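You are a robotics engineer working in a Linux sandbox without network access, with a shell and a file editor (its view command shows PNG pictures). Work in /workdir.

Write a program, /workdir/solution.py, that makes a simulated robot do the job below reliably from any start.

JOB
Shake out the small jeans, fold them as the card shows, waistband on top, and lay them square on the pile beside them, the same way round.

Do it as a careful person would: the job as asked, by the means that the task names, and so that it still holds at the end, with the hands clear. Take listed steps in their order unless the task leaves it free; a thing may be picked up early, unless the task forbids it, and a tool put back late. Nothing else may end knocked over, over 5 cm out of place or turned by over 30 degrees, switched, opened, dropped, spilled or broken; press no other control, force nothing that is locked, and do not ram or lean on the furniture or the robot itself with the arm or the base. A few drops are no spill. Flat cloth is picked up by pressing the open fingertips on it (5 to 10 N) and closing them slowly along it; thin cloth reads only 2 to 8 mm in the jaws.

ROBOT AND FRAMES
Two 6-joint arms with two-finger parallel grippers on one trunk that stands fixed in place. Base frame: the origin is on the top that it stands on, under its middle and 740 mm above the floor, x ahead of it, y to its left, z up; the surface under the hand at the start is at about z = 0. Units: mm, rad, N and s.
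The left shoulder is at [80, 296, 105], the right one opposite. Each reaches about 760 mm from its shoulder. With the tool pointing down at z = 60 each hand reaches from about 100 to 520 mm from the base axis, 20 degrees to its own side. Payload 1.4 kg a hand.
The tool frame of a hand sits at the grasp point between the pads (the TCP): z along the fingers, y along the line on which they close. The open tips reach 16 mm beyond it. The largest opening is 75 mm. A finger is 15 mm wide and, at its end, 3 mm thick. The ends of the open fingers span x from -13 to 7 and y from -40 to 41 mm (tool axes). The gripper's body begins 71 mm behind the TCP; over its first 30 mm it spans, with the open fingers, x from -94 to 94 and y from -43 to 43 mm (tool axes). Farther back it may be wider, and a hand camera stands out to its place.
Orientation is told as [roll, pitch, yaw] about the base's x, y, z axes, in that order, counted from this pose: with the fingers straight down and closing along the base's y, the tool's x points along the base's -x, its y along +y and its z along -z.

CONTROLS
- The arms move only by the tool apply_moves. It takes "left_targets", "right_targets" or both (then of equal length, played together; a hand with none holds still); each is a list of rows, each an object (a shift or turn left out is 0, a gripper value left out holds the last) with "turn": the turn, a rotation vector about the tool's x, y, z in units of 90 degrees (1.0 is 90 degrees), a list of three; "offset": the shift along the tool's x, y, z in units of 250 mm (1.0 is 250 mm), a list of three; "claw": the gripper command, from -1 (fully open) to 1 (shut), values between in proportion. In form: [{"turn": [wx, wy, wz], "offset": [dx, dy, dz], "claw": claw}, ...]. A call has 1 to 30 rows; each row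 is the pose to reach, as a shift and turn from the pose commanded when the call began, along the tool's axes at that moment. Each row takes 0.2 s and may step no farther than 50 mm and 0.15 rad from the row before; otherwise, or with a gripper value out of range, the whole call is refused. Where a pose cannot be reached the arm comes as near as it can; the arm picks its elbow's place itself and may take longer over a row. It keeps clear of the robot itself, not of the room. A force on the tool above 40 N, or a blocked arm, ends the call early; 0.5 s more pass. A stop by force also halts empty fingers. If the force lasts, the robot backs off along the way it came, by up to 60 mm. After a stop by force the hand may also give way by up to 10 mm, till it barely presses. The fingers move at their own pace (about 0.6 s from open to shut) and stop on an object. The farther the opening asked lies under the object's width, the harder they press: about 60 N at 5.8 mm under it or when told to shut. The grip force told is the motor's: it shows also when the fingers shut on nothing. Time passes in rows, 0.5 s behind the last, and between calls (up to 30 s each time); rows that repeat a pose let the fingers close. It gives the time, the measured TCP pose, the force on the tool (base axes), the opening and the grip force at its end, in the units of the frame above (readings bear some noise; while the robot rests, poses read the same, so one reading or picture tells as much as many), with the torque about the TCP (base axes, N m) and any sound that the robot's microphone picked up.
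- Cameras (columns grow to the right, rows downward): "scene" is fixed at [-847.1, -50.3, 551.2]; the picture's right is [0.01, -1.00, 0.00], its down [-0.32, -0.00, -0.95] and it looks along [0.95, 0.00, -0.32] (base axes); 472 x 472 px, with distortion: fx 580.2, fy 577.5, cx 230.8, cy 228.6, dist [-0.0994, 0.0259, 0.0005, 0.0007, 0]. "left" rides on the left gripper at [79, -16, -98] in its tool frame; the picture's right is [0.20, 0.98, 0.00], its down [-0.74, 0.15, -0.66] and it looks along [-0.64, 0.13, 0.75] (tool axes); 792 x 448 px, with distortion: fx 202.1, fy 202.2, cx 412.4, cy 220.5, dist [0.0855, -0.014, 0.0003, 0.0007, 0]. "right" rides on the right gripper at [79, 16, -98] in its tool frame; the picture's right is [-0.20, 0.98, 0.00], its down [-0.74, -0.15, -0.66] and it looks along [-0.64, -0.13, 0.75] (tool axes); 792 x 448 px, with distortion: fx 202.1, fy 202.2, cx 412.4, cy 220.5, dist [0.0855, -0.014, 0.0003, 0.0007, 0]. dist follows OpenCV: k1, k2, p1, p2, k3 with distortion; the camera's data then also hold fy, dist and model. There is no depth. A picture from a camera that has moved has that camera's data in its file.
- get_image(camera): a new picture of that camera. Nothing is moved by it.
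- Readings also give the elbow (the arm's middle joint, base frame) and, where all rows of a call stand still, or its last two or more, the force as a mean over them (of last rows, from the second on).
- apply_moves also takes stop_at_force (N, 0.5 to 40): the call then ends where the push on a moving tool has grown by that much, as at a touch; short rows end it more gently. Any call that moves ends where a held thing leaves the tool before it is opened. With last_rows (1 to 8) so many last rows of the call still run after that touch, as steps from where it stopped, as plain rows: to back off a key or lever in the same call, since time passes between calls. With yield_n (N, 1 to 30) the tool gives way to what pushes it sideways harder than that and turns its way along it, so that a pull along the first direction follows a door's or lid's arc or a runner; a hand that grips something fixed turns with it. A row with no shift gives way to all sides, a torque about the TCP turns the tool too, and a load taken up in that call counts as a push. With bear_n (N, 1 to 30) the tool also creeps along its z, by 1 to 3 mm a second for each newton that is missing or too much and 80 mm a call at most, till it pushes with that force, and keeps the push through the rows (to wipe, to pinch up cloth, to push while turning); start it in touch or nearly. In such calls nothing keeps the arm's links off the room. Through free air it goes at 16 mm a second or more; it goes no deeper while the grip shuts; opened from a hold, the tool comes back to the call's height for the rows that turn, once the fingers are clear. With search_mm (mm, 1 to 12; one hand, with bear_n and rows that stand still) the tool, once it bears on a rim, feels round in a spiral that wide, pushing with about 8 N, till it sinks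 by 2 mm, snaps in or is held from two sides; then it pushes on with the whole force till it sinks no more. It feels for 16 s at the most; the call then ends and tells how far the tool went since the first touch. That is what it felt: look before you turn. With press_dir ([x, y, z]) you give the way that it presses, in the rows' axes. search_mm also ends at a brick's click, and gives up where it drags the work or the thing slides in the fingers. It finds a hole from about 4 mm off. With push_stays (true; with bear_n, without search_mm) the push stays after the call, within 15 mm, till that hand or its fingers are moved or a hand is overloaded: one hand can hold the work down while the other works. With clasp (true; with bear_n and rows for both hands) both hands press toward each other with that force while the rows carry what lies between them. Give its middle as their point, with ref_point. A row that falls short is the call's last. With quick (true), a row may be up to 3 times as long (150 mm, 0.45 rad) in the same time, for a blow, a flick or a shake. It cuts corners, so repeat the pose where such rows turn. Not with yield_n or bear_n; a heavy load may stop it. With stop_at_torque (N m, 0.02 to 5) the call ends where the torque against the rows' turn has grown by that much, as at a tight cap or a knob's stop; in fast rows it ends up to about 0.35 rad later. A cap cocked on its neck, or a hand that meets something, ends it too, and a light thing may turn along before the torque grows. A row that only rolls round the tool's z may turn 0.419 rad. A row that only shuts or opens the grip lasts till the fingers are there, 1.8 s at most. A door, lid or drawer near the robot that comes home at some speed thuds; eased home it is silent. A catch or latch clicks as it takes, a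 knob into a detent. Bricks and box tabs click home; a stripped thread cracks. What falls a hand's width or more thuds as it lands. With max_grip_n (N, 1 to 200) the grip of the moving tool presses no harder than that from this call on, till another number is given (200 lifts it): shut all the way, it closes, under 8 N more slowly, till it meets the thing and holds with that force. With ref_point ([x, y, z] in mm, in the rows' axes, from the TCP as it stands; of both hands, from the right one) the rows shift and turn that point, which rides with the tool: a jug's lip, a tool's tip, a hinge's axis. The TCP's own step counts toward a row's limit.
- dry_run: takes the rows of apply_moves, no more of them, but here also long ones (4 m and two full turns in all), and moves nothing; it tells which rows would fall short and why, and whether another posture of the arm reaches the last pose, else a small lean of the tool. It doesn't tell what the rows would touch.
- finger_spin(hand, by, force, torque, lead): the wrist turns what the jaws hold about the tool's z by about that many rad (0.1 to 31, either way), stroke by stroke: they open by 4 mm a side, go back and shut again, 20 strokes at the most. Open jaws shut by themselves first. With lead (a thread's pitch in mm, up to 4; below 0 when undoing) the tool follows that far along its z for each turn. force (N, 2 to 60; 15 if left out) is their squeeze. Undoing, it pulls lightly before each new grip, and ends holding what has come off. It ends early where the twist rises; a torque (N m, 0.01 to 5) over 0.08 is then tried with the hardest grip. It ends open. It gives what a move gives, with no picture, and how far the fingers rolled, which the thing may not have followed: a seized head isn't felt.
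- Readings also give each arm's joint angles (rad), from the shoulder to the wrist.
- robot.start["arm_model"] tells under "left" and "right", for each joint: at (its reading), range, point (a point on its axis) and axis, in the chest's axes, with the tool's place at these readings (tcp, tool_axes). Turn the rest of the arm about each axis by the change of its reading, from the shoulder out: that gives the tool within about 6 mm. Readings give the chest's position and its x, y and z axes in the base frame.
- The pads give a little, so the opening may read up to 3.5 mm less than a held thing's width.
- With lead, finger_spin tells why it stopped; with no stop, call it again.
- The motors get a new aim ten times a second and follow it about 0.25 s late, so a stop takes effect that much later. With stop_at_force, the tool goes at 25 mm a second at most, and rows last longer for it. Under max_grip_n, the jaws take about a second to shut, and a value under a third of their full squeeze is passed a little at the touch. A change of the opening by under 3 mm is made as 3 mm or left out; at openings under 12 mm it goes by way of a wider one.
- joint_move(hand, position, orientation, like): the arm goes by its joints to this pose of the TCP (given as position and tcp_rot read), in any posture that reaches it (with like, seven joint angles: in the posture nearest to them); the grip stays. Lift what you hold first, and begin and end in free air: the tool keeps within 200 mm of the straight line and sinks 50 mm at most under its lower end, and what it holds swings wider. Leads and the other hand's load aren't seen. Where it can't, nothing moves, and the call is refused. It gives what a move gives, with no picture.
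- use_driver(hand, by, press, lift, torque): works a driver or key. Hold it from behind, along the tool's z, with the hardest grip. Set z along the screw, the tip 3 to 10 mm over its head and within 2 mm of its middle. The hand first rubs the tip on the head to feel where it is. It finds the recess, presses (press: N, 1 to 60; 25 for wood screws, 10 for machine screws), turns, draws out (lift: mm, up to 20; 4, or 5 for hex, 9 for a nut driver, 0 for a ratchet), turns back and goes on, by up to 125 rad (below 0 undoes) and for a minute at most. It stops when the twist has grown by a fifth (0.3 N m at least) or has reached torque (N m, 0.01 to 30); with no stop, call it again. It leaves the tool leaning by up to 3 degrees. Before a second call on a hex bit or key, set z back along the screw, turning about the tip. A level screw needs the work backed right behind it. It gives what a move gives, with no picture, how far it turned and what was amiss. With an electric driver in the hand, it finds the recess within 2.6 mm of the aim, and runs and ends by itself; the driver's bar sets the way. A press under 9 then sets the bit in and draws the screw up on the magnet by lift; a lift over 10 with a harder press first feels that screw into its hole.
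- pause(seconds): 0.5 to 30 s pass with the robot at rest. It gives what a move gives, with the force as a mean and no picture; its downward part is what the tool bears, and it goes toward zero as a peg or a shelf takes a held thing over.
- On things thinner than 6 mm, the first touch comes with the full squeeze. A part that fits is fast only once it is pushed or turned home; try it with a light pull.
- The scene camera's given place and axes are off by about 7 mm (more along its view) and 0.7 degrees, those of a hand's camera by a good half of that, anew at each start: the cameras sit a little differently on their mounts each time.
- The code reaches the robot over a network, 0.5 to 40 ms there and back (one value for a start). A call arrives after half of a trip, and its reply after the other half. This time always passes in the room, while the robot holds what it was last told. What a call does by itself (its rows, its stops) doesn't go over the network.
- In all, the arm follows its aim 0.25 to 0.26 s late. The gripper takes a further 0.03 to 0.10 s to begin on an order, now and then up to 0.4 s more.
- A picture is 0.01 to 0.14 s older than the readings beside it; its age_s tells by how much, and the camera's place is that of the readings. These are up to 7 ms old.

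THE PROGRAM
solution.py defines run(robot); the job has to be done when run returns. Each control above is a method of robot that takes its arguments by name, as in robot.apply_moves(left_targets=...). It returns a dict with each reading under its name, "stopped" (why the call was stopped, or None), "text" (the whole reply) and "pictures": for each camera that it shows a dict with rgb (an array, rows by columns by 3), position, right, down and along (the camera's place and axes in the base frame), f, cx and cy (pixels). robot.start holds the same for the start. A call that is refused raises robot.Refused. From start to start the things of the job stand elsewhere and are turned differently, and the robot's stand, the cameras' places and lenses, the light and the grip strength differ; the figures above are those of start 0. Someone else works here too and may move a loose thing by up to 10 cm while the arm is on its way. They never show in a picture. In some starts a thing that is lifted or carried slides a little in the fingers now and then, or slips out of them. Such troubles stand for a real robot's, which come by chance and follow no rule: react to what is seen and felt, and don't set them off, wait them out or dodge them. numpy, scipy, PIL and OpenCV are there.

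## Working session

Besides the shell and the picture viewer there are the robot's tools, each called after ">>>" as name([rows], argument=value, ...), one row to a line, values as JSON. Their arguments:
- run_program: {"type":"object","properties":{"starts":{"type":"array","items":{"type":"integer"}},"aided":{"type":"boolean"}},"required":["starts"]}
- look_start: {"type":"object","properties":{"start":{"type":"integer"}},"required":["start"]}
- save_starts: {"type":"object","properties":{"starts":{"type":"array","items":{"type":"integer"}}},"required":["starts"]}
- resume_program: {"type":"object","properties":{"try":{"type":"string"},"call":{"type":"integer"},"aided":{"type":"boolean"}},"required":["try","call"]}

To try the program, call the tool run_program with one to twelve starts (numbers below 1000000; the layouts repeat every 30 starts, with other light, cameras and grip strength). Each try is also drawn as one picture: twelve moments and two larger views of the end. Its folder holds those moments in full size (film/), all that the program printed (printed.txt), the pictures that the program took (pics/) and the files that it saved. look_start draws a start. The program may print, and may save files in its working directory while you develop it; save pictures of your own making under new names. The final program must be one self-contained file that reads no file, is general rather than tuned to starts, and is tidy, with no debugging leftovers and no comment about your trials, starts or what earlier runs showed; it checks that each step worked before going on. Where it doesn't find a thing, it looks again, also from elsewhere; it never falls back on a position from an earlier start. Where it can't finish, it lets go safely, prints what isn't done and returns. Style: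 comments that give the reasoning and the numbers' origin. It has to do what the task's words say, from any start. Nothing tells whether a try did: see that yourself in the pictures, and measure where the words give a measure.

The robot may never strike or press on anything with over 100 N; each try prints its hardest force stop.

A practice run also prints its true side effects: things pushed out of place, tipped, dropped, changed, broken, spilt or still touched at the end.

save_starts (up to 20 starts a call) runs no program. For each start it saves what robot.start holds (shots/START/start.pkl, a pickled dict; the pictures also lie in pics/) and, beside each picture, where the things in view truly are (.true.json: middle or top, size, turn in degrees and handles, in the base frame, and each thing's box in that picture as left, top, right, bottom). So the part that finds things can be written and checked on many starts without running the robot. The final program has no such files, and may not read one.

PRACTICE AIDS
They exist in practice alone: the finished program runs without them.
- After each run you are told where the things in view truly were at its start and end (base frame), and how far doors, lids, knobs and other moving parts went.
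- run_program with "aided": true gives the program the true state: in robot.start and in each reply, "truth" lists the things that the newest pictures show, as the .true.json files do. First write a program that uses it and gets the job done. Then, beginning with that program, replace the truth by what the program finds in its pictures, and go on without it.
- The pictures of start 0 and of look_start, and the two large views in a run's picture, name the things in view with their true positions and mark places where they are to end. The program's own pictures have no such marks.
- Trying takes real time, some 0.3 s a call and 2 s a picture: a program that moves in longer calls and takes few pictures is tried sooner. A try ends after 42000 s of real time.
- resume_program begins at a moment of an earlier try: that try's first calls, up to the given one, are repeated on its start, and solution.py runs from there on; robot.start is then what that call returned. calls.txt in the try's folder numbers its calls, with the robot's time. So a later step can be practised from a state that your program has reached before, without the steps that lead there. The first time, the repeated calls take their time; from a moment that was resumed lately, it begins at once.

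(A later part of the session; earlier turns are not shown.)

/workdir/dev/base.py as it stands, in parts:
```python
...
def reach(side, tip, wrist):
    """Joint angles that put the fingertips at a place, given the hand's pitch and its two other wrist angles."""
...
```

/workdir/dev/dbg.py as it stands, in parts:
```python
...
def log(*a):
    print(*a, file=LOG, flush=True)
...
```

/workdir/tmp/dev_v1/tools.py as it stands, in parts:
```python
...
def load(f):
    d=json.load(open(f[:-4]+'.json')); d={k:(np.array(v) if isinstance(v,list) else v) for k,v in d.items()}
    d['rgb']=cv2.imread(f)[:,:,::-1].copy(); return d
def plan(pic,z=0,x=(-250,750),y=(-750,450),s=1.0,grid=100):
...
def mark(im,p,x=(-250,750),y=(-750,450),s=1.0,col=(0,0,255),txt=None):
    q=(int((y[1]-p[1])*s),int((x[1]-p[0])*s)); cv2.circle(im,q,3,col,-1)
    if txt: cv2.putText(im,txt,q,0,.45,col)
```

```bash
cd /workdir/dev; cat arm.py vis.py dbg.py e8.py
```

```text
# ------------------------------------------------------------------ moving
# The joints' stiffness in N mm per rad, to work out how far beyond the table
# an aim must lie for a given push.
STIFFNESS = np.array([80e3, 80e3, 80e3, 10e3, 10e3, 10e3])
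ROW_MM, ROW_RAD = 49.0, 0.147       # just under the longest row allowed


class Trouble(Exception):
    """A step went wrong in a way that calls for a new look at the jeans."""


def row_sizes(side, q, mm=ROW_MM, rad=ROW_RAD):
    """How many rows each step of a joint path is worth."""
    p, R = fk(side, q)
    return np.maximum(np.linalg.norm(np.diff(p, axis=0), axis=1) / mm,
                      np.linalg.norm(rotvec(np.swapaxes(R[:-1], 1, 2) @ R[1:]), axis=1) / rad)


def paced(paths, mm=45.0):
    """Joint paths (side: postures, equally many) cut anew into even rows; each path's first posture is left out."""
    n = len(next(iter(paths.values())))
    where = np.linspace(0, n - 1, 20 * (n - 1) + 1)
    fine = {s: np.stack([np.interp(where, np.arange(n), c) for c in np.transpose(q)], -1) for s, q in paths.items()}
    length = np.r_[0, np.max([row_sizes(s, q, mm, 0.138) for s, q in fine.items()], 0).cumsum()]
    marks = np.linspace(0, length[-1], max(int(np.ceil(length[-1])), 1) + 1)[1:]
    return {s: list(np.stack([np.interp(marks, length, c) for c in q.T], -1)) for s, q in fine.items()}


class Rig:
    """The two arms. They are commanded by joint angles, so that every row is within reach."""

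    def __init__(self, robot):
        self.robot, self.room = robot, Room()
        self.last = robot.start
        self.aim = {s: self.joints(s) for s in SIDES}
        self.sent = {s: self.pose(s) for s in SIDES}        # the pose that the next rows count from
        self.opening = {s: FULL_OPEN for s in SIDES}

    def pose(self, side):
        return np.array(self.last[side + "_position"], float), rpy(*self.last[side + "_tcp_rot"])

    def tip(self, side):
        p, R = self.pose(side)
        return p + TIP * R[:, 2]

    def joints(self, side):
        return joints_of(side, self.last[side + "_joint angles"])

    def balls(self, side):
        return arm_balls(side, self.joints(side), self.width(side))

    def width(self, side):
        return float(self.last[side + "_gripper_width"])

    def force(self, side):
        return np.array(self.last[side + "_force"], float)

    def play(self, paths, quick=False, **options):
        """Run paths (side: list of postures, or of (posture, opening)) together; steps too long are split."""
        rows = {s: [np.r_[self.aim[s], self.opening[s]]] for s in paths}
        for i in range(max(len(path) for path in paths.values())):
            ends = {}
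            for s, path in paths.items():
                goal = path[min(i, len(path) - 1)]
                goal = np.r_[goal] if isinstance(goal, tuple) else np.r_[goal, rows[s][-1][6]]
                ends[s] = np.r_[rows[s][-1][:6], goal[6]], goal
            size = max(row_sizes(s, np.linspace(a[:6], b[:6], 9)).max() * 8 for s, (a, b) in ends.items())
            for s, (a, b) in ends.items():
                rows[s] += list(np.linspace(a, b, max(int(np.ceil(size / (3 if quick else 1))), 1) + 1)[1:])
        if quick:
            options["quick"] = True
        for i in range(1, len(rows[s]), 30):
            for s in paths:
                p0, R0 = self.sent[s]
                options[s + "_targets"] = [
                    {"offset": (R0.T @ (p - p0) / 250.0).tolist(), "turn": (rotvec(R0.T @ R) / (np.pi / 2)).tolist(),
                     "claw": float(np.clip(1 - 2 * row[6] / FULL_OPEN, -1, 1))}
                    for row in rows[s][i:i + 30] for p, R in [fk(s, row[:6])]]
            self.last = self.robot.apply_moves(**options)
            note(self, "move")
            fault = self.last["stopped"] or ("out of reach" in self.last["text"] and "a pose was out of reach")
            for s in paths:
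                row = rows[s][i:i + 30][-1]
                self.aim[s], self.opening[s] = self.joints(s) if fault else row[:6], row[6]
                self.sent[s] = self.pose(s) if fault else fk(s, row[:6])
            if fault:
                raise Trouble(fault)

    def follow(self, paths, mm=45.0):
        self.play(paced({s: np.vstack([self.aim[s], q]) for s, q in paths.items()}, mm))

    def way_to(self, side, goal, floor=85.0, opening=FULL_OPEN):
        """Rows of a free way to a posture, with the fingers over floor (the heap is 75 mm high)."""
        via = free_way(self.room, side, self.aim[side], np.asarray(goal, float), self.balls(OTHER[side]), floor)
        if via is None:
            raise Trouble("no free way for the %s arm" % side)
        return [(q, opening) for q in paced({side: np.vstack([self.aim[side]] + via)})[side]]

    def go(self, side, goal, **how):
        self.play({side: self.way_to(side, goal, **how)})

    def steer(self, side, tips, turns, *how, free=False, **more):
        """A joint path from the present aim or, with free, from anywhere and with the jaws either way round."""
        more.setdefault("others", self.balls(OTHER[side]))
        if not free:
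            return steer(self.room, side, tips, turns, *how, start=self.aim[side], **more)
        return min((steer(self.room, side, tips, turns @ flip, *how, **more) for flip in (np.eye(3), HALF_TURN)),
                   key=lambda way: way[1])

    def picture(self, camera):
        reply = self.robot.get_image(camera=camera)
        note(self, "picture", reply)
        return reply["pictures"][camera]


def pressed(side, q, force):
    """The aim at which a hand that rests in this posture pushes with this force (base axes)."""
    jacobian = (tip_of(side, q + 1e-4 * np.eye(6)) - tip_of(side, q)) / 1e-4
    return np.clip(q + jacobian @ force / STIFFNESS, Q_LOW - 0.04, Q_HIGH + 0.04)

# ---------------------------------------------------------------- camera geometry
def axes_of(pic):
    return np.array([pic["right"], pic["down"], pic["along"]], float)


def project(pic, points):
    c = (np.asarray(points, float) - pic["position"]) @ axes_of(pic).T
    depth = c[..., 2]
    x, y = c[..., 0] / np.maximum(depth, 1e-6), c[..., 1] / np.maximum(depth, 1e-6)
    k1, k2, p1, p2, k3 = pic["dist"]
    r2 = x * x + y * y
    g = 1 + r2 * (k1 + r2 * (k2 + r2 * k3))
    u = pic["f"] * (x * g + 2 * p1 * x * y + p2 * (r2 + 2 * x * x)) + pic["cx"]
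    v = pic["fy"] * (y * g + p1 * (r2 + 2 * y * y) + 2 * p2 * x * y) + pic["cy"]
    bad = (depth < 1) | (r2 > 4.4)
    return np.stack([np.where(bad, -1e4, u), np.where(bad, -1e4, v)], -1)


def rays(pic, pixels):
    K = np.array([[pic["f"], 0, pic["cx"]], [0, pic["fy"], pic["cy"]], [0, 0, 1]])
    n = cv2.undistortPointsIter(np.asarray(pixels, float).reshape(-1, 1, 2), K, np.array(pic["dist"], float),
                                None, None, (cv2.TERM_CRITERIA_COUNT, 20, 0)).reshape(-1, 2)
    return np.c_[n, np.ones(len(n))] @ axes_of(pic)


def on_plane(pic, pixels, z):
    d = rays(pic, pixels)
    return pic["position"] + d * ((z - pic["position"][2]) / d[:, 2])[:, None]

import time, os, pickle
T0=time.time()
LOG=open('log.txt','w')
def log(*a):
    print(*a, file=LOG, flush=True)
CALLS=[0]
def note(rig, tag, reply=None):
    CALLS[0]+=1
    if reply is not None:
        rig.truth=reply.get('truth') or getattr(rig,'truth',None)
        cam=list(reply['pictures'])[0]
        t=[t for t in reply.get('truth') or [] if t['name']=='small jeans']
        log(CALLS[0],'pic',cam,*([{k:t[0][k] for k in ('top_z','own_corners','neck','lies_open')}] if t else []))
        return
    L = rig.last
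    log(CALLS[0], tag, 't', L['t'], 'wall', round(time.time()-T0), *[f"| {s[0]} tip {np.round(rig.tip(s)).astype(int).tolist()} F {np.round(rig.force(s),1).tolist()} w {rig.width(s)}" for s in SIDES], L['stopped'] or '', *[l for l in L['text'].split('\n') if 'reach' in l or 'sound' in l or 'heard' in l])
def variant():
    return int(os.getcwd().split('start')[-1].split('_')[0])//30
def true_room(rig):
    for t in rig.robot.start.get('truth') or []:
        if 'card' in t['name']:
            a=heading(np.radians(t['yaw'])); rig.room.card=(np.array(t['centre'][:2])-96.5*left_of(a),a)
        if 'folded' in t['name'] and t['centre'][2]>60:
            rig.room.pile=(np.array(t['centre'][:2]),heading(np.radians(t['yaw']+90)),123,98,77)
def jeans_truth(rig):
    return [t for t in (getattr(rig,'truth',None) or rig.robot.start['truth']) if t['name']=='small jeans'][0]
VIEW={'right':np.array([0.0, -0.547, 0.134, -0.095, -0.241, 1.99]),'left':np.array([-1.0,-0.3,-0.1,-0.095,0.241,-1.99])}
PARK={'right':np.array([-0.6, -0.547, 0.134, -0.095, 0, 0]),'left':np.array([0.2, -0.547, 0.134, -0.095, 0, 0])}
D=np.radians
def heap_frame(rig):
    """maps layout-17 heap coordinates to this start's"""
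    t=[t for t in rig.robot.start['truth'] if t['name']=='small jeans'][0]
    a0,b0=np.array([182.,-359]),np.array([294.,-16]); a,b=np.array(t['own_corners'][0][:2]),np.array(t['neck'][:2])
    th=bearing(b-a)-bearing(b0-a0); Rz=turn_about(2,th)[:2,:2]
    return (lambda p: at_height(b+Rz@(np.array(p[:2])-b0),p[2])), th
def shifted(side,q,d): return np.clip(reach(side,tip_of(side,q)+d,wrist_angles(q)),Q_LOW,Q_HIGH)
def shake(rig, side, d=(0,0,-70), n=3):
    q=rig.aim[side]; low=shifted(side,q,np.array(d))
    rig.play({side:[low,low,q,q]*n+[q,q]},quick=True)
def overview(rig,q0=0.0):
    rig.go('right',VIEW['right']+[q0,0,0,0,0,0]); rig.picture('right'); rig.picture('scene')
def report(side,q,tips,cost):
    log('plan cost',round(cost,1),'tip err',np.linalg.norm(tip_of(side,q)-tips,axis=1).round().astype(int).tolist())
def pinch(rig, side, q, opening=75., force=7.):
    """q[0] contact, q[1], q[2] above it"""
    rig.go(side,q[2],opening=opening,floor=70)
    P=pressed(side,q[0],-force*UP)
    rig.play({side:[q[1],shifted(side,q[0],10*UP),q[0],P,P]+[(P,w) for w in np.linspace(opening,0,7)[1:]]+[P]})
def let_go(rig, side, q, w=40):
    rig.play({side:[(rig.aim[side],w)]*3+list(q)})
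def hang_lay(rig, side, g, inward, top, end, mode, opening=75., shakes=3, pics=True, force=7., held=None):
    """inward: bearing from the grip into the cloth; mode: 'edge' (closing along inward) or 'ridge'"""
    g,top,end=[np.array(x,float) for x in (g,top,end)]
    up=np.vstack([g,g+40*UP,polyline([g+85*UP,at_height((g[:2]+top[:2])/2,0.7*top[2]),top],55)]); down=polyline([top,end],55)[1:]
    away=unit(end[:2]-top[:2]); tips=np.vstack([up,down,end+at_height(away*15,40),end+at_height(away*25,95)])
    trail=bearing(-away); nu=len(up); n=len(tips); best=None
    k=np.clip((np.arange(n)-2)/(nu-3),0,1)
    opts=[(f,t) for f in (1,-1) for t0 in [wrap(trail+(f<0)*np.pi-inward)] for t in (t0,t0-2*np.pi*np.sign(t0)) if abs(t)<4.2 and mode in('any',f)]
    if mode=='any': opts=[min(opts,key=lambda o:abs(o[1]))]
    for f,t in opts:
        az=inward+t*k; W=np.zeros((n,3))
        tilt=f*np.r_[D(40)*k[:nu],np.full(n-nu,D(40))]; turns=facing(az,tilt); W[:]=[4,.1,.2]; W[3:nu-2]=[.5,.1,.2]; W[-4:]=[6,.5,.5]
        W[:2]=30; S=np.full(n,12.); S[:2]=1; S[-3]=3; S[nu-1]=6
        q,c=rig.steer(side,tips,turns,W,S,free=True)
        if best is None or c<best[1]: best=q,c,turns
    q,c,turns=best; report(side,q,tips,c)
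    R=fk(side,q)[1]; log('top z',R[nu-1][:,2].round(2),'x',R[nu-1][:,0].round(2),'end z',R[-3][:,2].round(2),'x',R[-3][:,0].round(2))
    pinch(rig,side,q,opening,force); log('HELD',rig.width(side))
    rig.follow({side:q[:nu]})
    if shakes: shake(rig,side,n=shakes)
    if pics: rig.picture('scene')
    rig.follow({side:q[nu:-2]},40)
    let_go(rig,side,q[-2:])
def fold_over(rig, side, g, inward, end, opening=50., height=None):
    g,end=np.array(g,float),np.array(end,float); span=np.linalg.norm((end-g)[:2]); height=height or .4*span
    k=np.linspace(0,np.pi,max(int(span/35),5)+1)[1:,None]
    arc=g+(end-g)*(1-np.cos(k))/2+UP*height*np.sin(k); d=at_height(unit((end-g)[:2]),0)
    tips=np.vstack([g+85*UP,g+40*UP,g,arc,end+d*15+40*UP,end+d*25+90*UP]); n=len(tips)
    tl=np.r_[0,0,0,-D(35)*k[:,0]/np.pi,-D(35),-D(35)]; W=np.array([[30.]*3]*3+[[10,.5,.5]]*(n-3)); W[0]=3
    q,c=rig.steer(side,tips,facing(inward,tl),W,free=True); report(side,q,tips,c)
    pinch(rig,side,q[2::-1],opening); log('HELD',rig.width(side)); rig.follow({side:q[2:-2]},35); let_go(rig,side,q[-2:])
def waist_truth(rig):
    t=jeans_truth(rig); c1,c2=[np.array(c[:2]) for c in t['own_corners'][2:]]; neck=np.array(t['neck'][:2])
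    w=unit(c2-c1); n=left_of(w)
    if n@(np.array(t['centre'][:2])-(c1+c2)/2)<0: n=-n
    return c1,c2,neck,w,n
LOOK=np.array([-0.9,-0.35,0.3,-0.9,0,0])
PARK_LEFT=np.array([-0.6, 0.0, -0.85, -1.9, 0, 0])
def look(rig,q0=0.0):
    rig.go('right',VIEW['right']+[q0,0,0,0,0,0]); rig.picture('right')

def run(robot):
    rig = Rig(robot); true_room(rig); V=variant()%12; side='right'
    rig.go('left', PARK_LEFT)
    H,th=heap_frame(rig)
    hang_lay(rig,side,H([315,-100,6]),th+np.pi/2,H([220,-60,635]),[350,-360,30],1,pics=False,shakes=2); look(rig,0.2)
    c1,c2,neck,w,n=waist_truth(rig)
    hang_lay(rig,side,at_height(c2-w*55+n*38,10),bearing(n),[150,0,650],[290,-300,25],'any',[30.,40.,50.][V%3],force=[5,8][V//3%2]); look(rig,-0.1)
    c1,c2,neck,w,n=waist_truth(rig); span=np.linalg.norm(c1-c2); log('span',span)
    TOP,END=[335,-395,655],[50,130,25]
    if span>100:
        if np.linalg.norm(c1-BASE[side][:2])<np.linalg.norm(c2-BASE[side][:2]): c1,c2,w=c2,c1,-w
        fold_over(rig,side,at_height(c1+w*12+n*25,4),bearing(w),at_height(c2-w*15+n*25,22)); look(rig,-0.1)
    t=jeans_truth(rig); c=np.mean(t['own_corners'][2:],0)[:2]; neck=np.array(t['neck'][:2]); e=unit(neck-c); n=left_of(e)
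    if n@(np.array(t['centre'][:2])-c)<0: n=-n
    face=1 if e@left_of(n)>0 else -1
    hang_lay(rig,side,at_height(c+e*38+n*20,5),bearing(n),TOP,END,face)
    look(rig,0.35); rig.picture('scene')
```

View /workdir/start0/pics/000_scene.png

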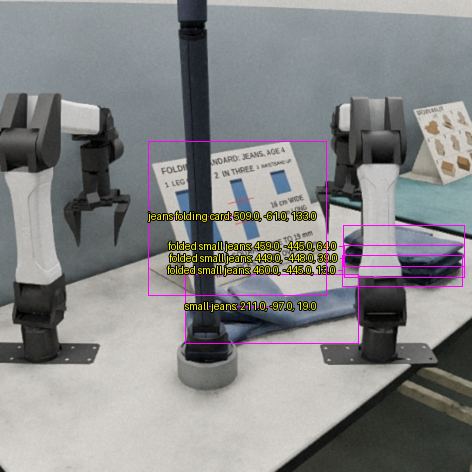

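```bash
cd /workdir; cat dev/tools.py dev/last.py dev/crops.py dev/fake.py dev/mk.sh dev/mont.py; ls runs/010_start0 runs/010_start0/pics; cat runs/010_start0/log.txt | cut -c1-220
```

```text
import sys,json,pickle,glob,os
exec(open('/workdir/dev/base.py').read()); exec(open('/workdir/dev/vis.py').read())
np.set_printoptions(precision=2,suppress=True,linewidth=170)
def load(f):
    d=json.load(open(f[:-4]+'.json')); d={k:(np.array(v) if isinstance(v,list) else v) for k,v in d.items()}
    d['rgb']=cv2.imread(f)[:,:,::-1].copy(); return d
def plan(pic,z=0,x=(-250,750),y=(-750,450),s=1.0,grid=100):
    X,Y=np.meshgrid(np.arange(x[1],x[0],-1/s),np.arange(y[1],y[0],-1/s),indexing='ij')
    uv=project(pic,np.stack([X,Y,np.full_like(X,z)],-1)).astype(np.float32)
    im=cv2.remap(pic['rgb'][:,:,::-1],uv[...,0],uv[...,1],cv2.INTER_CUBIC)
    if grid:
        o=im.copy()
        for gx in range(-1000,1000,grid):
            r=int((x[1]-gx)*s); cv2.line(o,(0,r),(9999,r),(0,255,255),1); cv2.putText(im,str(gx),(2,r-2),0,.4,(0,0,255)); cv2.putText(o,str(gx),(2,r-2),0,.4,(0,0,255))
            c=int((y[1]-gx)*s); cv2.line(o,(c,0),(c,9999),(0,255,255),1); cv2.putText(im,str(gx),(c+2,12),0,.4,(0,0,255)); cv2.putText(o,str(gx),(c+2,12),0,.4,(0,0,255))
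        im=cv2.addWeighted(im,.7,o,.3,0)
    return im
def mark(im,p,x=(-250,750),y=(-750,450),s=1.0,col=(0,0,255),txt=None):
    q=(int((y[1]-p[1])*s),int((x[1]-p[0])*s)); cv2.circle(im,q,3,col,-1)
    if txt: cv2.putText(im,txt,q,0,.45,col)
# last.py RUNPREFIX [k] [starts...] : plan views of the k-th logged 'right' overview picture of each start
exec(open('/workdir/dev/tools.py').read())
import re
pre=sys.argv[1]; idx=int(sys.argv[2]) if len(sys.argv)>2 else -1; only=sys.argv[3:]
X=(0,540);Y=(-560,140);S=0.6
ims=[]
for d in sorted(glob.glob(f'/workdir/runs/{pre}_start*'),key=lambda d:int(re.findall(r'start(\d+)',d)[0])):
    if only and re.findall(r'start(\d+)',d)[0] not in only: continue
    fs=sorted(glob.glob(d+'/pics/*right.png'))[1:]
    L=[l for l in open(d+'/log.txt') if 'pic right' in l]
    try: f=fs[idx]; l=L[idx]
    except IndexError: continue
    im=plan(load(f),z=10,x=X,y=Y,s=S,grid=0)
    if '{' in l:
        t=eval(l[l.index('{'):])
        for q,c in zip(t['own_corners']+[t['neck']],[(0,255,0),(0,255,0),(0,0,255),(0,0,255),(0,255,255)]): mark(im,q,X,Y,S,c)
    cv2.putText(im,d.split('_',1)[1],(5,20),0,.6,(0,0,255),2); ims.append(im)
C=3
while len(ims)%C: ims.append(ims[0]*0)
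cv2.imwrite('/workdir/tmp/'+os.environ.get('O','a')+'.png',np.vstack([np.hstack(ims[r:r+C]) for r in range(0,len(ims),C)]))
# crops.py RUN cam "i,j,k" x0,y0,x1,y1 scale starts... : rows = starts, columns = pictures
import sys,glob,cv2,numpy as np,os
run,cam,idx,box,sc=sys.argv[1:6]; x0,y0,x1,y1=map(int,box.split(',')); sc=float(sc); rows=[]
for s in sys.argv[6:]:
    fs=sorted(glob.glob(f'/workdir/runs/{run}_start{s}/pics/*_{cam}.png'))[1:]; r=[]
    for i in map(int,idx.split(',')):
        im=cv2.imread(fs[i])[y0:y1,x0:x1] if -len(fs)<=i<len(fs) else np.zeros((y1-y0,x1-x0,3),np.uint8)
        im=cv2.resize(im,None,fx=sc,fy=sc,interpolation=cv2.INTER_AREA if sc<1 else cv2.INTER_CUBIC); cv2.putText(im,f'{s}:{i}',(3,14),0,.5,(0,0,255),1); r.append(im)
    rows.append(np.hstack(r))
k=int(os.environ.get('K',1))
while len(rows)%k: rows.append(rows[0]*0)
cv2.imwrite('/workdir/tmp/'+os.environ.get('O','a')+'.png',np.vstack([np.hstack(rows[i:i+k]) for i in range(0,len(rows),k)]))
# kinematic stand-in for the robot: checks that the program runs, no cloth
import sys,os,pickle,json,runpy,time,numpy as np
st=int(sys.argv[1]); d=f'/workdir/tmp/fake_start{st}'; os.makedirs(d,exist_ok=True); os.chdir(d)
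G=runpy.run_path('/workdir/solution.py')
OLD=runpy.run_path('/workdir/dev/base_v1.py')
class Fake:
    class Refused(Exception): pass
    def __init__(s):
        s.start=pickle.load(open(f'/workdir/shots/{st%30}/start.pkl','rb')); T={}
        for c in('scene','left','right'):
            for t in json.load(open(f'/workdir/shots/{st%30}/pics/000_{c}.true.json'))['things']: T[t['name'],t['centre'][2]]=t
        s.start['truth']=list(T.values()); s.s=dict(s.start)
    def apply_moves(s,quick=False,**k):
        s.s=dict(s.s); txt=''
        for side in('left','right'):
            rows=k.get(side+'_targets')
            if not rows: continue
            p0=np.array(s.s[side+'_position']); R0=G['rpy'](*s.s[side+'_tcp_rot'])
            pp,RR=p0,R0; assert len(rows)<=30
            for i,r in enumerate(rows):
                p=p0+R0@np.array(r['offset'])*250; R=R0@G['rotmat'](np.array(r['turn'])*np.pi/2); q,m=OLD['ik'](side,p,R)
                if m<-0.02: txt+=f' reach {side} {i} {m:.2f}'
                k3=3 if quick else 1
                assert np.linalg.norm(p-pp)<=50*k3 and np.linalg.norm(G['rotvec'](RR.T@R))<=.15*k3,(i,np.linalg.norm(p-pp),np.linalg.norm(G['rotvec'](RR.T@R)))
                pp,RR=p,R
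            g=1 if side=='right' else -1
            s.s[side+'_position']=p; s.s[side+'_tcp_rot']=G['Rotation'].from_matrix(R@G['TOOL_DOWN']).as_euler('xyz')
            s.s[side+'_joint angles']=[g*q[0],q[1],0,q[2]+np.pi/2,q[3]+np.pi/2,g*q[4]+np.pi/2,g*q[5]]; s.s[side+'_gripper_width']=max(8,round(37.5*(1-r['claw'])))
            n=len(rows)
        s.s['t']=round(s.s['t']+n*.2+.5,1); s.s['text']=txt; return s.s
    def get_image(s,camera): return {'pictures':{camera:s.start['pictures'][camera]},'truth':s.start['truth']}
    def pause(s,seconds): return s.s
G['run'](Fake())
#!/bin/bash
# usage: mk.sh part1 part2 ... -> solution.py
cd /workdir/dev; cat "$@" > ../solution.py; python3 -m py_compile ../solution.py
import sys,cv2,numpy as np
# mont.py out cols scale files...
out,cols,sc=sys.argv[1],int(sys.argv[2]),float(sys.argv[3])
ims=[]
for f in sys.argv[4:]:
    im=cv2.imread(f); im=cv2.resize(im,None,fx=sc,fy=sc,interpolation=cv2.INTER_AREA if sc<1 else cv2.INTER_CUBIC)
    cv2.putText(im,f.split('/')[-1][:-4],(4,16),0,0.5,(0,0,255),1); ims.append(im)
H=max(i.shape[0] for i in ims); W=max(i.shape[1] for i in ims)
ims=[cv2.copyMakeBorder(i,0,H-i.shape[0],0,W-i.shape[1],0) for i in ims]
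while len(ims)%cols: ims.append(np.zeros_like(ims[0]))
cv2.imwrite(out,np.vstack([np.hstack(ims[r:r+cols]) for r in range(0,len(ims),cols)]))
runs/010_start0:
calls.txt
film
film.png
log.txt
pics
printed.txt
solution.py

runs/010_start0/pics:
000_left.json
000_left.png
000_right.json
000_right.png
000_scene.json
000_scene.png
014_right.json
014_right.png
023_scene.json
023_scene.png
028_right.json
028_right.png
035_scene.json
035_scene.png
041_right.json
041_right.png
042_scene.json
042_scene.png
1 move t 4.5 wall 4 | l tip [12, 439, 123] F [0.8, -0.8, 0.8] w 75.1 | r tip [395, -296, 106] F [-0.5, 0.0, -0.9] w 75.1 
plan cost 28.3 tip err [0, 0, 0, 0, 0, 0, 0, 0, 0, 0, 0, 1, 1, 2, 2, 2, 2, 2, 1, 1, 1, 0, 0, 0, 0, 0, 1]
top z [0.14 0.99 0.08] x [-0.98  0.15 -0.12] end z [-0.09  0.16 -0.98] x [-0.87 -0.5  -0.  ]
2 move t 9.3 wall 12 | l tip [12, 439, 123] F [0.3, -1.0, 0.0] w 75.1 | r tip [317, -104, 91] F [0.1, 0.0, 0.0] w 75.1 
3 move t 18.1 wall 201 | l tip [11, 439, 123] F [0.7, -1.3, 0.0] w 75.1 | r tip [319, -95, 6] F [-0.2, 2.2, 6.1] w 6.8 
4 move t 21.8 wall 285 | l tip [11, 439, 123] F [-0.1, -0.2, -0.6] w 75.1 | r tip [219, -89, 630] F [-1.1, 1.2, 0.4] w 6.5 
5 move t 25.6 wall 349 | l tip [11, 439, 123] F [0.6, -0.2, -0.3] w 75.1 | r tip [218, -87, 631] F [-1.1, 0.1, -3.0] w 6.5 
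6 move t 31.1 wall 475 | l tip [12, 439, 123] F [0.8, -0.3, -1.0] w 75.1 | r tip [371, -356, 33] F [0.0, -0.3, 1.0] w 5.4 
7 move t 33.0 wall 510 | l tip [11, 439, 123] F [0.4, 0.0, 0.1] w 75.1 | r tip [383, -379, 121] F [1.5, -0.7, 0.3] w 40.5 
8 move t 36.9 wall 513 | l tip [12, 439, 123] F [-0.3, -0.2, -0.1] w 75.1 | r tip [257, -177, 283] F [0.3, -0.3, -0.9] w 75.1 
9 pic right {'top_z': 66.0, 'own_corners': [[241.0, -387.0, 8.0], [377.0, -372.0, 4.0], [328.0, -115.0, 16.0], [130.0, -70.0, 31.0]], 'neck': [235.0, -96.0, 17.0], 'lies_open': 0.35}
plan cost 22.9 tip err [0, 0, 0, 0, 0, 0, 0, 0, 0, 0, 0, 0, 1, 1, 1, 1, 1, 1, 2, 2, 1, 1, 1, 0, 0, 0, 0, 0, 1]
top z [-0.21  0.97  0.13] x [-0.98 -0.19 -0.1 ] end z [-0.12  0.23 -0.97] x [-0.87 -0.49 -0.01]
10 move t 50.1 wall 530 | l tip [12, 439, 123] F [0.8, 0.5, -0.9] w 75.1 | r tip [167, -114, 108] F [0.0, 0.6, 0.2] w 59.8 
11 move t 51.4 wall 531 | l tip [11, 439, 123] F [-0.9, -0.4, 0.5] w 75.1 | r tip [155, -91, 91] F [-0.8, 1.6, 1.1] w 59.8 
12 move t 60.3 wall 752 | l tip [11, 439, 123] F [1.1, -0.3, -0.6] w 75.1 | r tip [155, -97, 8] F [-2.2, -0.4, 13.3] w 7.1 
13 move t 66.3 wall 881 | l tip [11, 439, 123] F [0.3, -0.4, 0.5] w 75.1 | r tip [153, 1, 632] F [0.1, -0.9, -4.0] w 6.8 
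14 move t 70.1 wall 954 | l tip [11, 439, 123] F [-0.4, 0.4, 0.4] w 75.1 | r tip [153, 3, 632] F [-0.4, 0.3, -3.3] w 6.8 
15 pic scene {'top_z': 644.0, 'own_corners': [[180.0, 56.0, 318.0], [114.0, -14.0, 7.0], [138.0, -88.0, 473.0], [159.0, -24.0, 630.0]], 'neck': [120.0, -62.0, 568.0], 'lies_open': 0.13}
16 move t 74.9 wall 1040 | l tip [12, 439, 123] F [-0.3, -0.7, 0.5] w 75.1 | r tip [320, -327, 31] F [0.1, 0.3, 2.7] w 6.5 
17 move t 77.2 wall 1080 | l tip [11, 439, 123] F [0.9, -0.9, -1.0] w 75.1 | r tip [331, -351, 118] F [0.5, -0.1, -0.4] w 39.4 
18 move t 81.5 wall 1095 | l tip [11, 439, 123] F [0.5, -0.4, 0.3] w 75.1 | r tip [289, -262, 282] F [-0.1, -0.5, 1.8] w 74.5 
19 pic right {'top_z': 64.0, 'own_corners': [[337.0, -183.0, 9.0], [150.0, -11.0, 4.0], [244.0, -356.0, 11.0], [347.0, -350.0, 42.0]], 'neck': [270.0, -341.0, 6.0], 'lies_open': 0.37}
span 103.1746092796091
plan cost 22.7 tip err [0, 0, 0, 0, 0, 0, 0, 0, 2, 3, 1, 0, 0, 0, 0, 1, 0, 0, 1, 1, 2, 2, 2, 1, 1, 1, 0, 0, 0, 0, 1, 0, 1]
top z [-0.33  0.92  0.19] x [-0.94 -0.33 -0.05] end z [ 0.02  0.07 -1.  ] x [-0.86 -0.51 -0.05]
20 move t 88.4 wall 1104 | l tip [11, 439, 123] F [0.7, 0.0, -0.6] w 75.1 | r tip [292, -327, 92] F [0.5, 1.0, 0.9] w 74.5 
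21 move t 93.0 wall 1221 | l tip [11, 439, 123] F [0.1, 0.2, -0.6] w 75.1 | r tip [300, -315, 12] F [0.0, 1.1, 11.7] w 11.2 
22 move t 97.7 wall 1375 | l tip [11, 439, 123] F [0.8, 0.2, -0.1] w 75.1 | r tip [108, 59, 631] F [0.4, 1.0, 0.3] w 10.5 
23 move t 101.5 wall 1495 | l tip [11, 439, 123] F [0.2, 0.2, -0.1] w 75.1 | r tip [107, 59, 633] F [0.2, -0.9, -4.0] w 10.5 
24 pic scene {'top_z': 651.0, 'own_corners': [[56.0, 122.0, 378.0], [53.0, 74.0, 48.0], [122.0, 49.0, 502.0], [159.0, 55.0, 638.0]], 'neck': [88.0, 47.0, 610.0], 'lies_open': 0.12}
25 move t 107.1 wall 1664 | l tip [12, 439, 123] F [-0.5, 0.1, -0.7] w 75.1 | r tip [365, -385, 38] F [0.7, 3.4, 7.7] w 10.5 
26 move t 109.0 wall 1715 | l tip [11, 439, 123] F [-0.1, 0.1, -0.1] w 75.1 | r tip [387, -420, 115] F [-0.7, -0.4, -1.2] w 39.4 
27 move t 113.1 wall 1729 | l tip [11, 439, 123] F [-0.1, 0.5, -1.1] w 75.1 | r tip [263, -187, 282] F [0.6, -1.1, 1.3] w 75.1 
28 pic right {'top_z': 73.0, 'own_corners': [[246.0, -174.0, 4.0], [105.0, 57.0, 4.0], [357.0, -426.0, 2.0], [414.0, -390.0, 64.0]], 'neck': [346.0, -436.0, 22.0], 'lies_open': 0.34}
29 pic scene {'top_z': 73.0, 'own_corners': [[246.0, -174.0, 4.0], [105.0, 57.0, 4.0], [357.0, -426.0, 2.0], [414.0, -390.0, 64.0]], 'neck': [346.0, -436.0, 22.0], 'lies_open': 0.34}
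```

```bash
cd /workdir; cat > tmp/v.py <<'E'
exec(open('/workdir/dev/tools.py').read())
for d in ['003_start0','004_start0','005_start17','006_start12','007_start17']:
    print(d,[os.path.basename(f) for f in sorted(glob.glob(f'/workdir/runs/{d}/pics/*.png'))])
E
python3 tmp/v.py; cat shots/0/pics/000_right.true.json | head -c 1500; python3 dev/last.py 010 0 0 31 62 93 124 155
```

```text
003_start0 ['000_left.png', '000_right.png', '000_scene.png', '002_right.png']
004_start0 ['000_left.png', '000_right.png', '000_scene.png', '002_right.png', '005_right.png', '007_right.png', '009_right.png', '012_right.png', '014_right.png', '017_right.png', '019_right.png', '021_left.png', '024_left.png', '026_left.png']
005_start17 ['000_left.png', '000_right.png', '000_scene.png', '005_right.png', '008_right.png', '009_scene.png', '012_right.png', '013_scene.png', '015_right.png', '016_scene.png', '017_left.png', '019_scene.png', '020_left.png', '022_scene.png', '023_left.png', '025_scene.png', '026_left.png', '027_right.png']
006_start12 ['000_left.png', '000_right.png', '000_scene.png', '005_right.png', '007_right.png', '012_left.png', '016_left.png', '017_right.png']
007_start17 ['000_left.png', '000_right.png', '000_scene.png', '006_scene.png', '008_scene.png', '014_right.png', '015_scene.png']
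{"time_s": 0.0, "things": [{"name": "small jeans", "centre": [211.0, -97.0, 19.0], "corners": [[54.0, -6.0, 20.0], [241.0, -387.0, 9.0], [337.0, -345.0, 9.0], [260.0, 21.0, 30.0]], "top_z": 74.0, "own_corners": [[241.0, -387.0, 9.0], [308.0, -116.0, 5.0], [297.0, -121.0, 8.0], [198.0, -57.0, 2.0]], "lies_open": 0.39, "neck": [279.0, -27.0, 3.0], "box": [248, -20, 724, 92]}, {"name": "folded small jeans", "centre": [459.0, -445.0, 64.0], "size": [186.0, 241.0, 26.0], "yaw": -45.0, "tilt": 0, "foot_top_z": [52.0, 77.0], "box": [131, 131, 416, 304]}, {"name": "folded small jeans", "centre": [449.0, -448.0, 39.0], "size": [186.0, 241.0, 26.0], "yaw": -44.0, "tilt": 0, "foot_top_z": [24.0, 53.0], "box": [153, 117, 411, 226]}, {"name": "folded small jeans", "centre": [460.0, -445.0, 13.0], "size": [186.0, 241.0, 26.0], "yaw": -46.0, "tilt": 0, "foot_top_z": [-1.0, 27.0], "box": [198, 117, 412, 216]}, {"name": "jeans folding card", "centre": [509.0, -61.0, 133.0], "size": [420.0, 193.0, 265.0], "yaw": -51.0, "tilt": 0, "foot_top_z": [0.0, 265.0], "box": [443, -13, 828, 455]}]}
```

View /workdir/tmp/a.png

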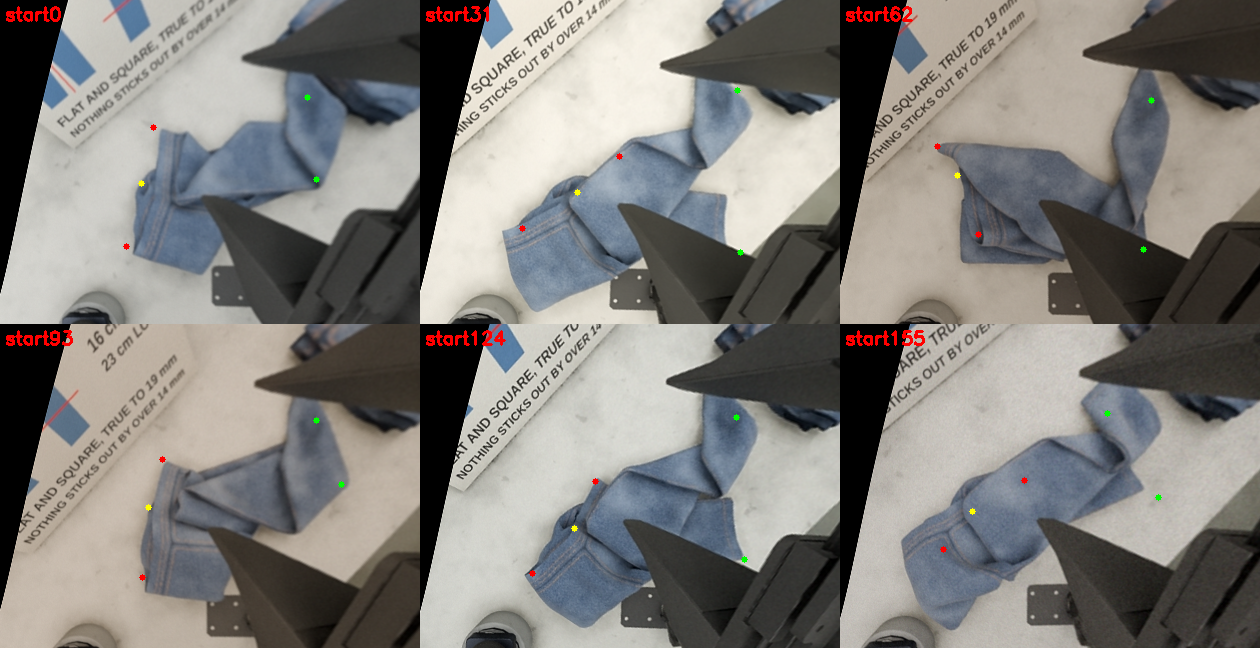

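```bash
cd /workdir; cat > tmp/v.py <<'E'
exec(open('/workdir/dev/tools.py').read())
X=(20,420);Y=(-440,80);S=1.3
ims=[]
for f in ['004_start0/pics/005_right','004_start0/pics/007_right','004_start0/pics/009_right','004_start0/pics/021_left']:
    im=plan(load('/workdir/runs/'+f+'.png'),z=15,x=X,y=Y,s=S,grid=0)
    for q,c in zip([[241.0, -387.0, 9.0], [308.0, -116.0, 5.0], [297.0, -121.0, 8.0], [198.0, -57.0, 2.0],[279,-27]],[(0,255,0),(0,255,0),(0,0,255),(0,0,255),(0,255,255)]): mark(im,q,X,Y,S,c)
    ims.append(im)
cv2.imwrite('/workdir/tmp/a.png',np.vstack([np.hstack(ims[:2]),np.hstack(ims[2:])]))
E
python3 tmp/v.py
```

```text
(no output)
```

View /workdir/tmp/a.png

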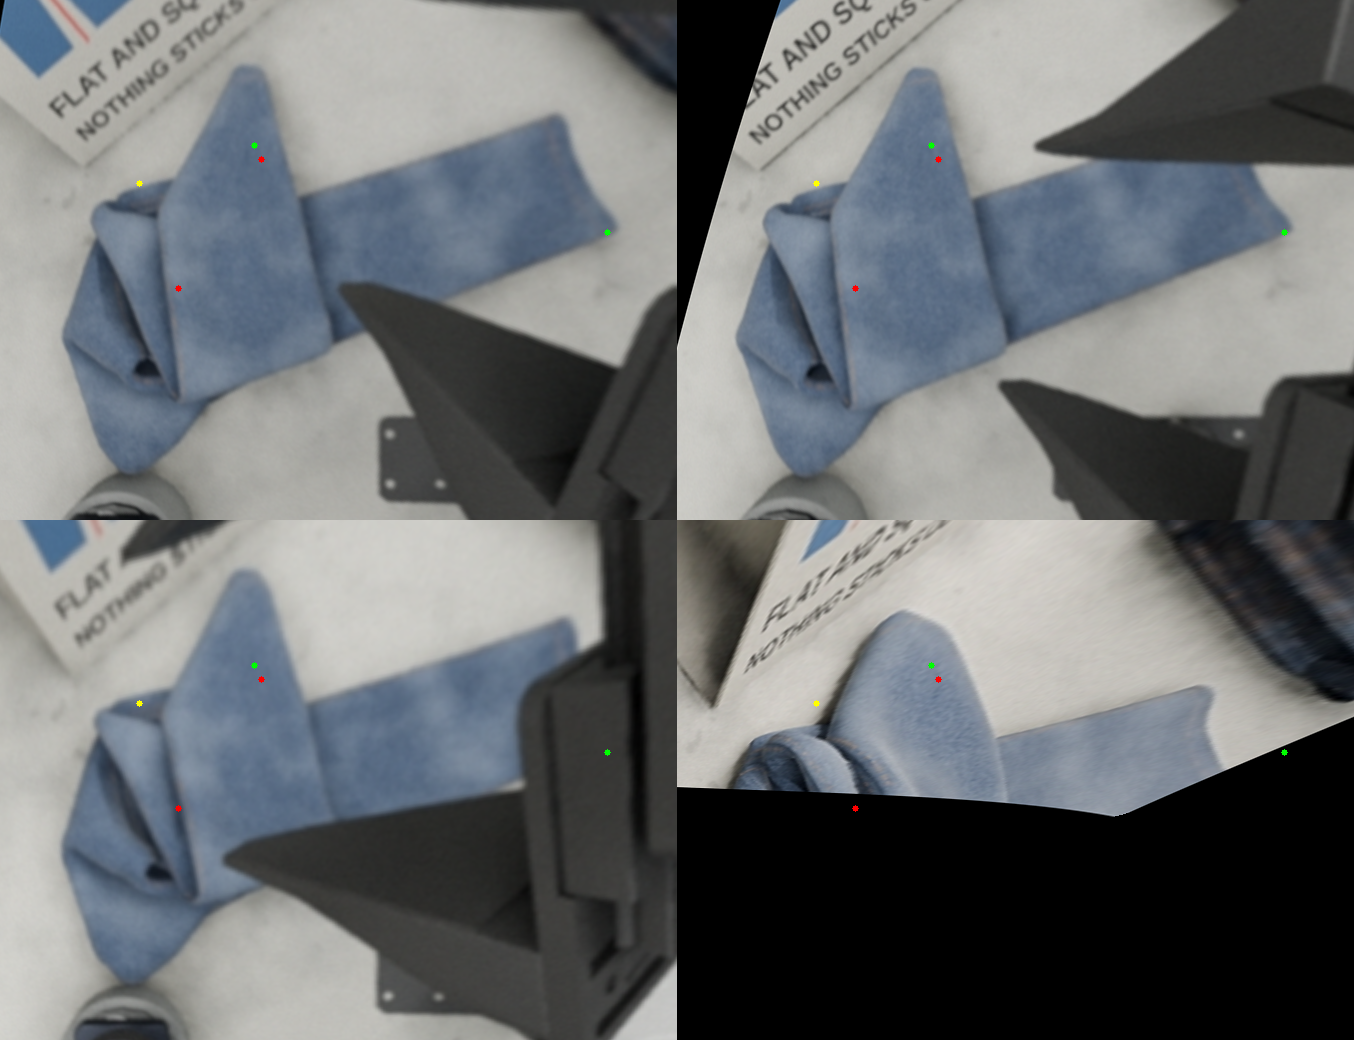

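```bash
cd /workdir; cat dev/e5.py; python3 dev/last.py 008 0; O=b python3 dev/last.py 007 0
```

```text
def stage1(rig):
    H,th=heap_frame(rig)
    g=H([315,-100,12]); top=H([220,-60,640]); end=np.array([370,-360,30.])
    up=polyline([g,g+[0,0,70],top]); down=polyline([top,end])[1:]
    path=best_path(rig,'right',np.vstack([up,down]),th,0.0,weights=(0.3,1,2))
    pinch(rig,{'right':path[0]})
    rig.play({'right':path[:len(up)]}); shake(rig,['right'],[0,0,-70])
    rig.play({'right':path[len(up):]})
    let_go(rig,['right']); overview(rig)
def run(robot):
    rig = Rig(robot); true_room(rig); V=variant()
    rig.go('left', PARK['left']); D=np.radians; side='right'
    H,th=heap_frame(rig)
    if V>=9:
        rig.go('right',VIEW['right'])
        if V==9:
            m,al=rig.room.pile[:2]; scoop(rig,side,m+93*left_of(al),D(-45),D(62),60,z=52,force=1)
        if V==10:
            side='left'; scoop(rig,side,H([230,30,0]),D(-75)+th,D(45),60)
        if V==11:
            side='left'; scoop(rig,side,H([230,30,0]),D(-75)+th,D(62),80)
        p,R=rig.aim[side]; rig.play({side:[(p+h*UP,R) for h in (20,50,90)]}); rig.picture(side); rig.picture('scene'); rig.picture(OTHER[side])
        rig.play({side:[(p+h*UP,R) for h in (50,20,5)]}); let_go(rig,[side]); rig.go('left',PARK['left']); overview(rig)
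        return
    stage1(rig)
    t=jeans_truth(rig); c1,c2=[np.array(c) for c in t['own_corners'][2:]]
    m=(c1+c2)[:2]/2; w=unit((c2-c1)[:2]); n=left_of(w)
    if n@(np.array(t['centre'][:2])-m)<0: n=-n
    log('waist',c1,c2,np.linalg.norm(c1-c2))
    kind,to=V%3,V//3
    g=at_height(m+n*[24,40,16][kind],8)
    LEFT,RIGHT=np.array([95,125.]),np.array([375,-375.]); lane=unit(RIGHT-LEFT)
    if to==1: top=at_height([170,10],660); end=at_height(RIGHT,25); trail=-lane
    else: top=at_height([320,-330],660); end=at_height(LEFT,25); trail=lane
    up=polyline([g,g+[0,0,80],at_height((g[:2]+top[:2])/2,480),top],45); down=polyline([top,end],45)[1:]
    a0=bearing(n); a1=a0+wrap(bearing(trail)-a0)
    az=np.r_[np.linspace(a0,a1,len(up)),np.full(len(down),a1)]
    if kind==2: path=best_path(rig,side,np.vstack([up,down]),az,0.0,weights=(2,0.3,4))
    else: path=best_path(rig,side,np.vstack([up,down]),az-np.pi/2,0.3,weights=(0.3,2,4))
    pinch(rig,{side:path[0]})
    rig.play({side:path[:len(up)]}); rig.picture('scene')
    if to<2: shake(rig,[side],[0,0,-70]); rig.picture('scene')
    rig.picture('left')
    rig.play({side:path[len(up):]})
    let_go(rig,[side]); overview(rig)
```

View /workdir/tmp/b.png

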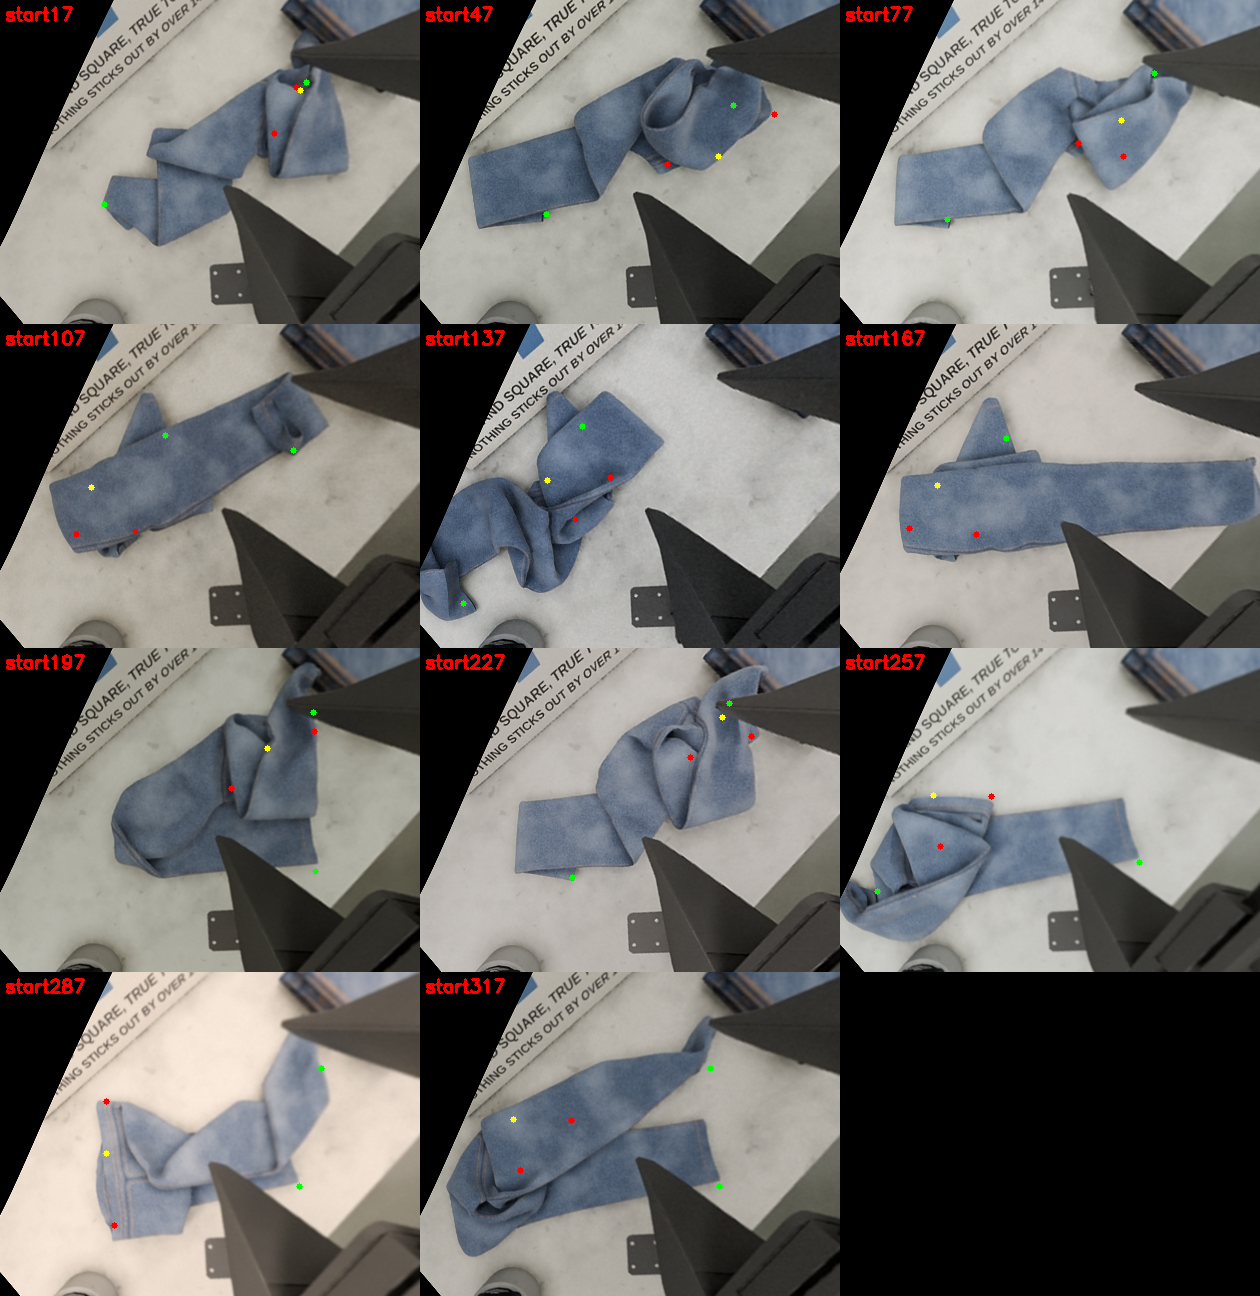

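```bash
cd /workdir
cat > tmp/v.py <<'E'
exec(open('/workdir/dev/tools.py').read())
ims=[]
for s in [0,31,62,93,124,155]:
    f=sorted(glob.glob(f'/workdir/runs/010_start{s}/pics/*right.png'))[1]
    p=load(f); rgb=cv2.GaussianBlur(p['rgb'].astype(np.float32),(0,0),0.8)
    c=np.log((rgb[...,2]+8)/(rgb[...,0]+8))
    br=rgb.sum(-1); ref=np.median(c[br>np.percentile(br,75)])
    v=np.clip((c-ref+0.1)/0.9*255,0,255).astype(np.uint8)
    print(s,ref,np.percentile(br,75)/3)
    ims.append(np.hstack([cv2.resize(p['rgb'][:,:,::-1],None,fx=.55,fy=.55),cv2.resize(cv2.applyColorMap(v,cv2.COLORMAP_JET),None,fx=.55,fy=.55)]))
cv2.imwrite('/workdir/tmp/a.png',np.vstack([np.hstack(ims[i:i+2]) for i in (0,2,4)]))
E
python3 tmp/v.py
```

```text
0 -0.029877711 190.17047
31 -0.06694627 221.86833
62 -0.13012716 166.52597
93 -0.13472629 175.51106
124 -0.030265972 197.39783
155 -0.05439838 182.47758
```

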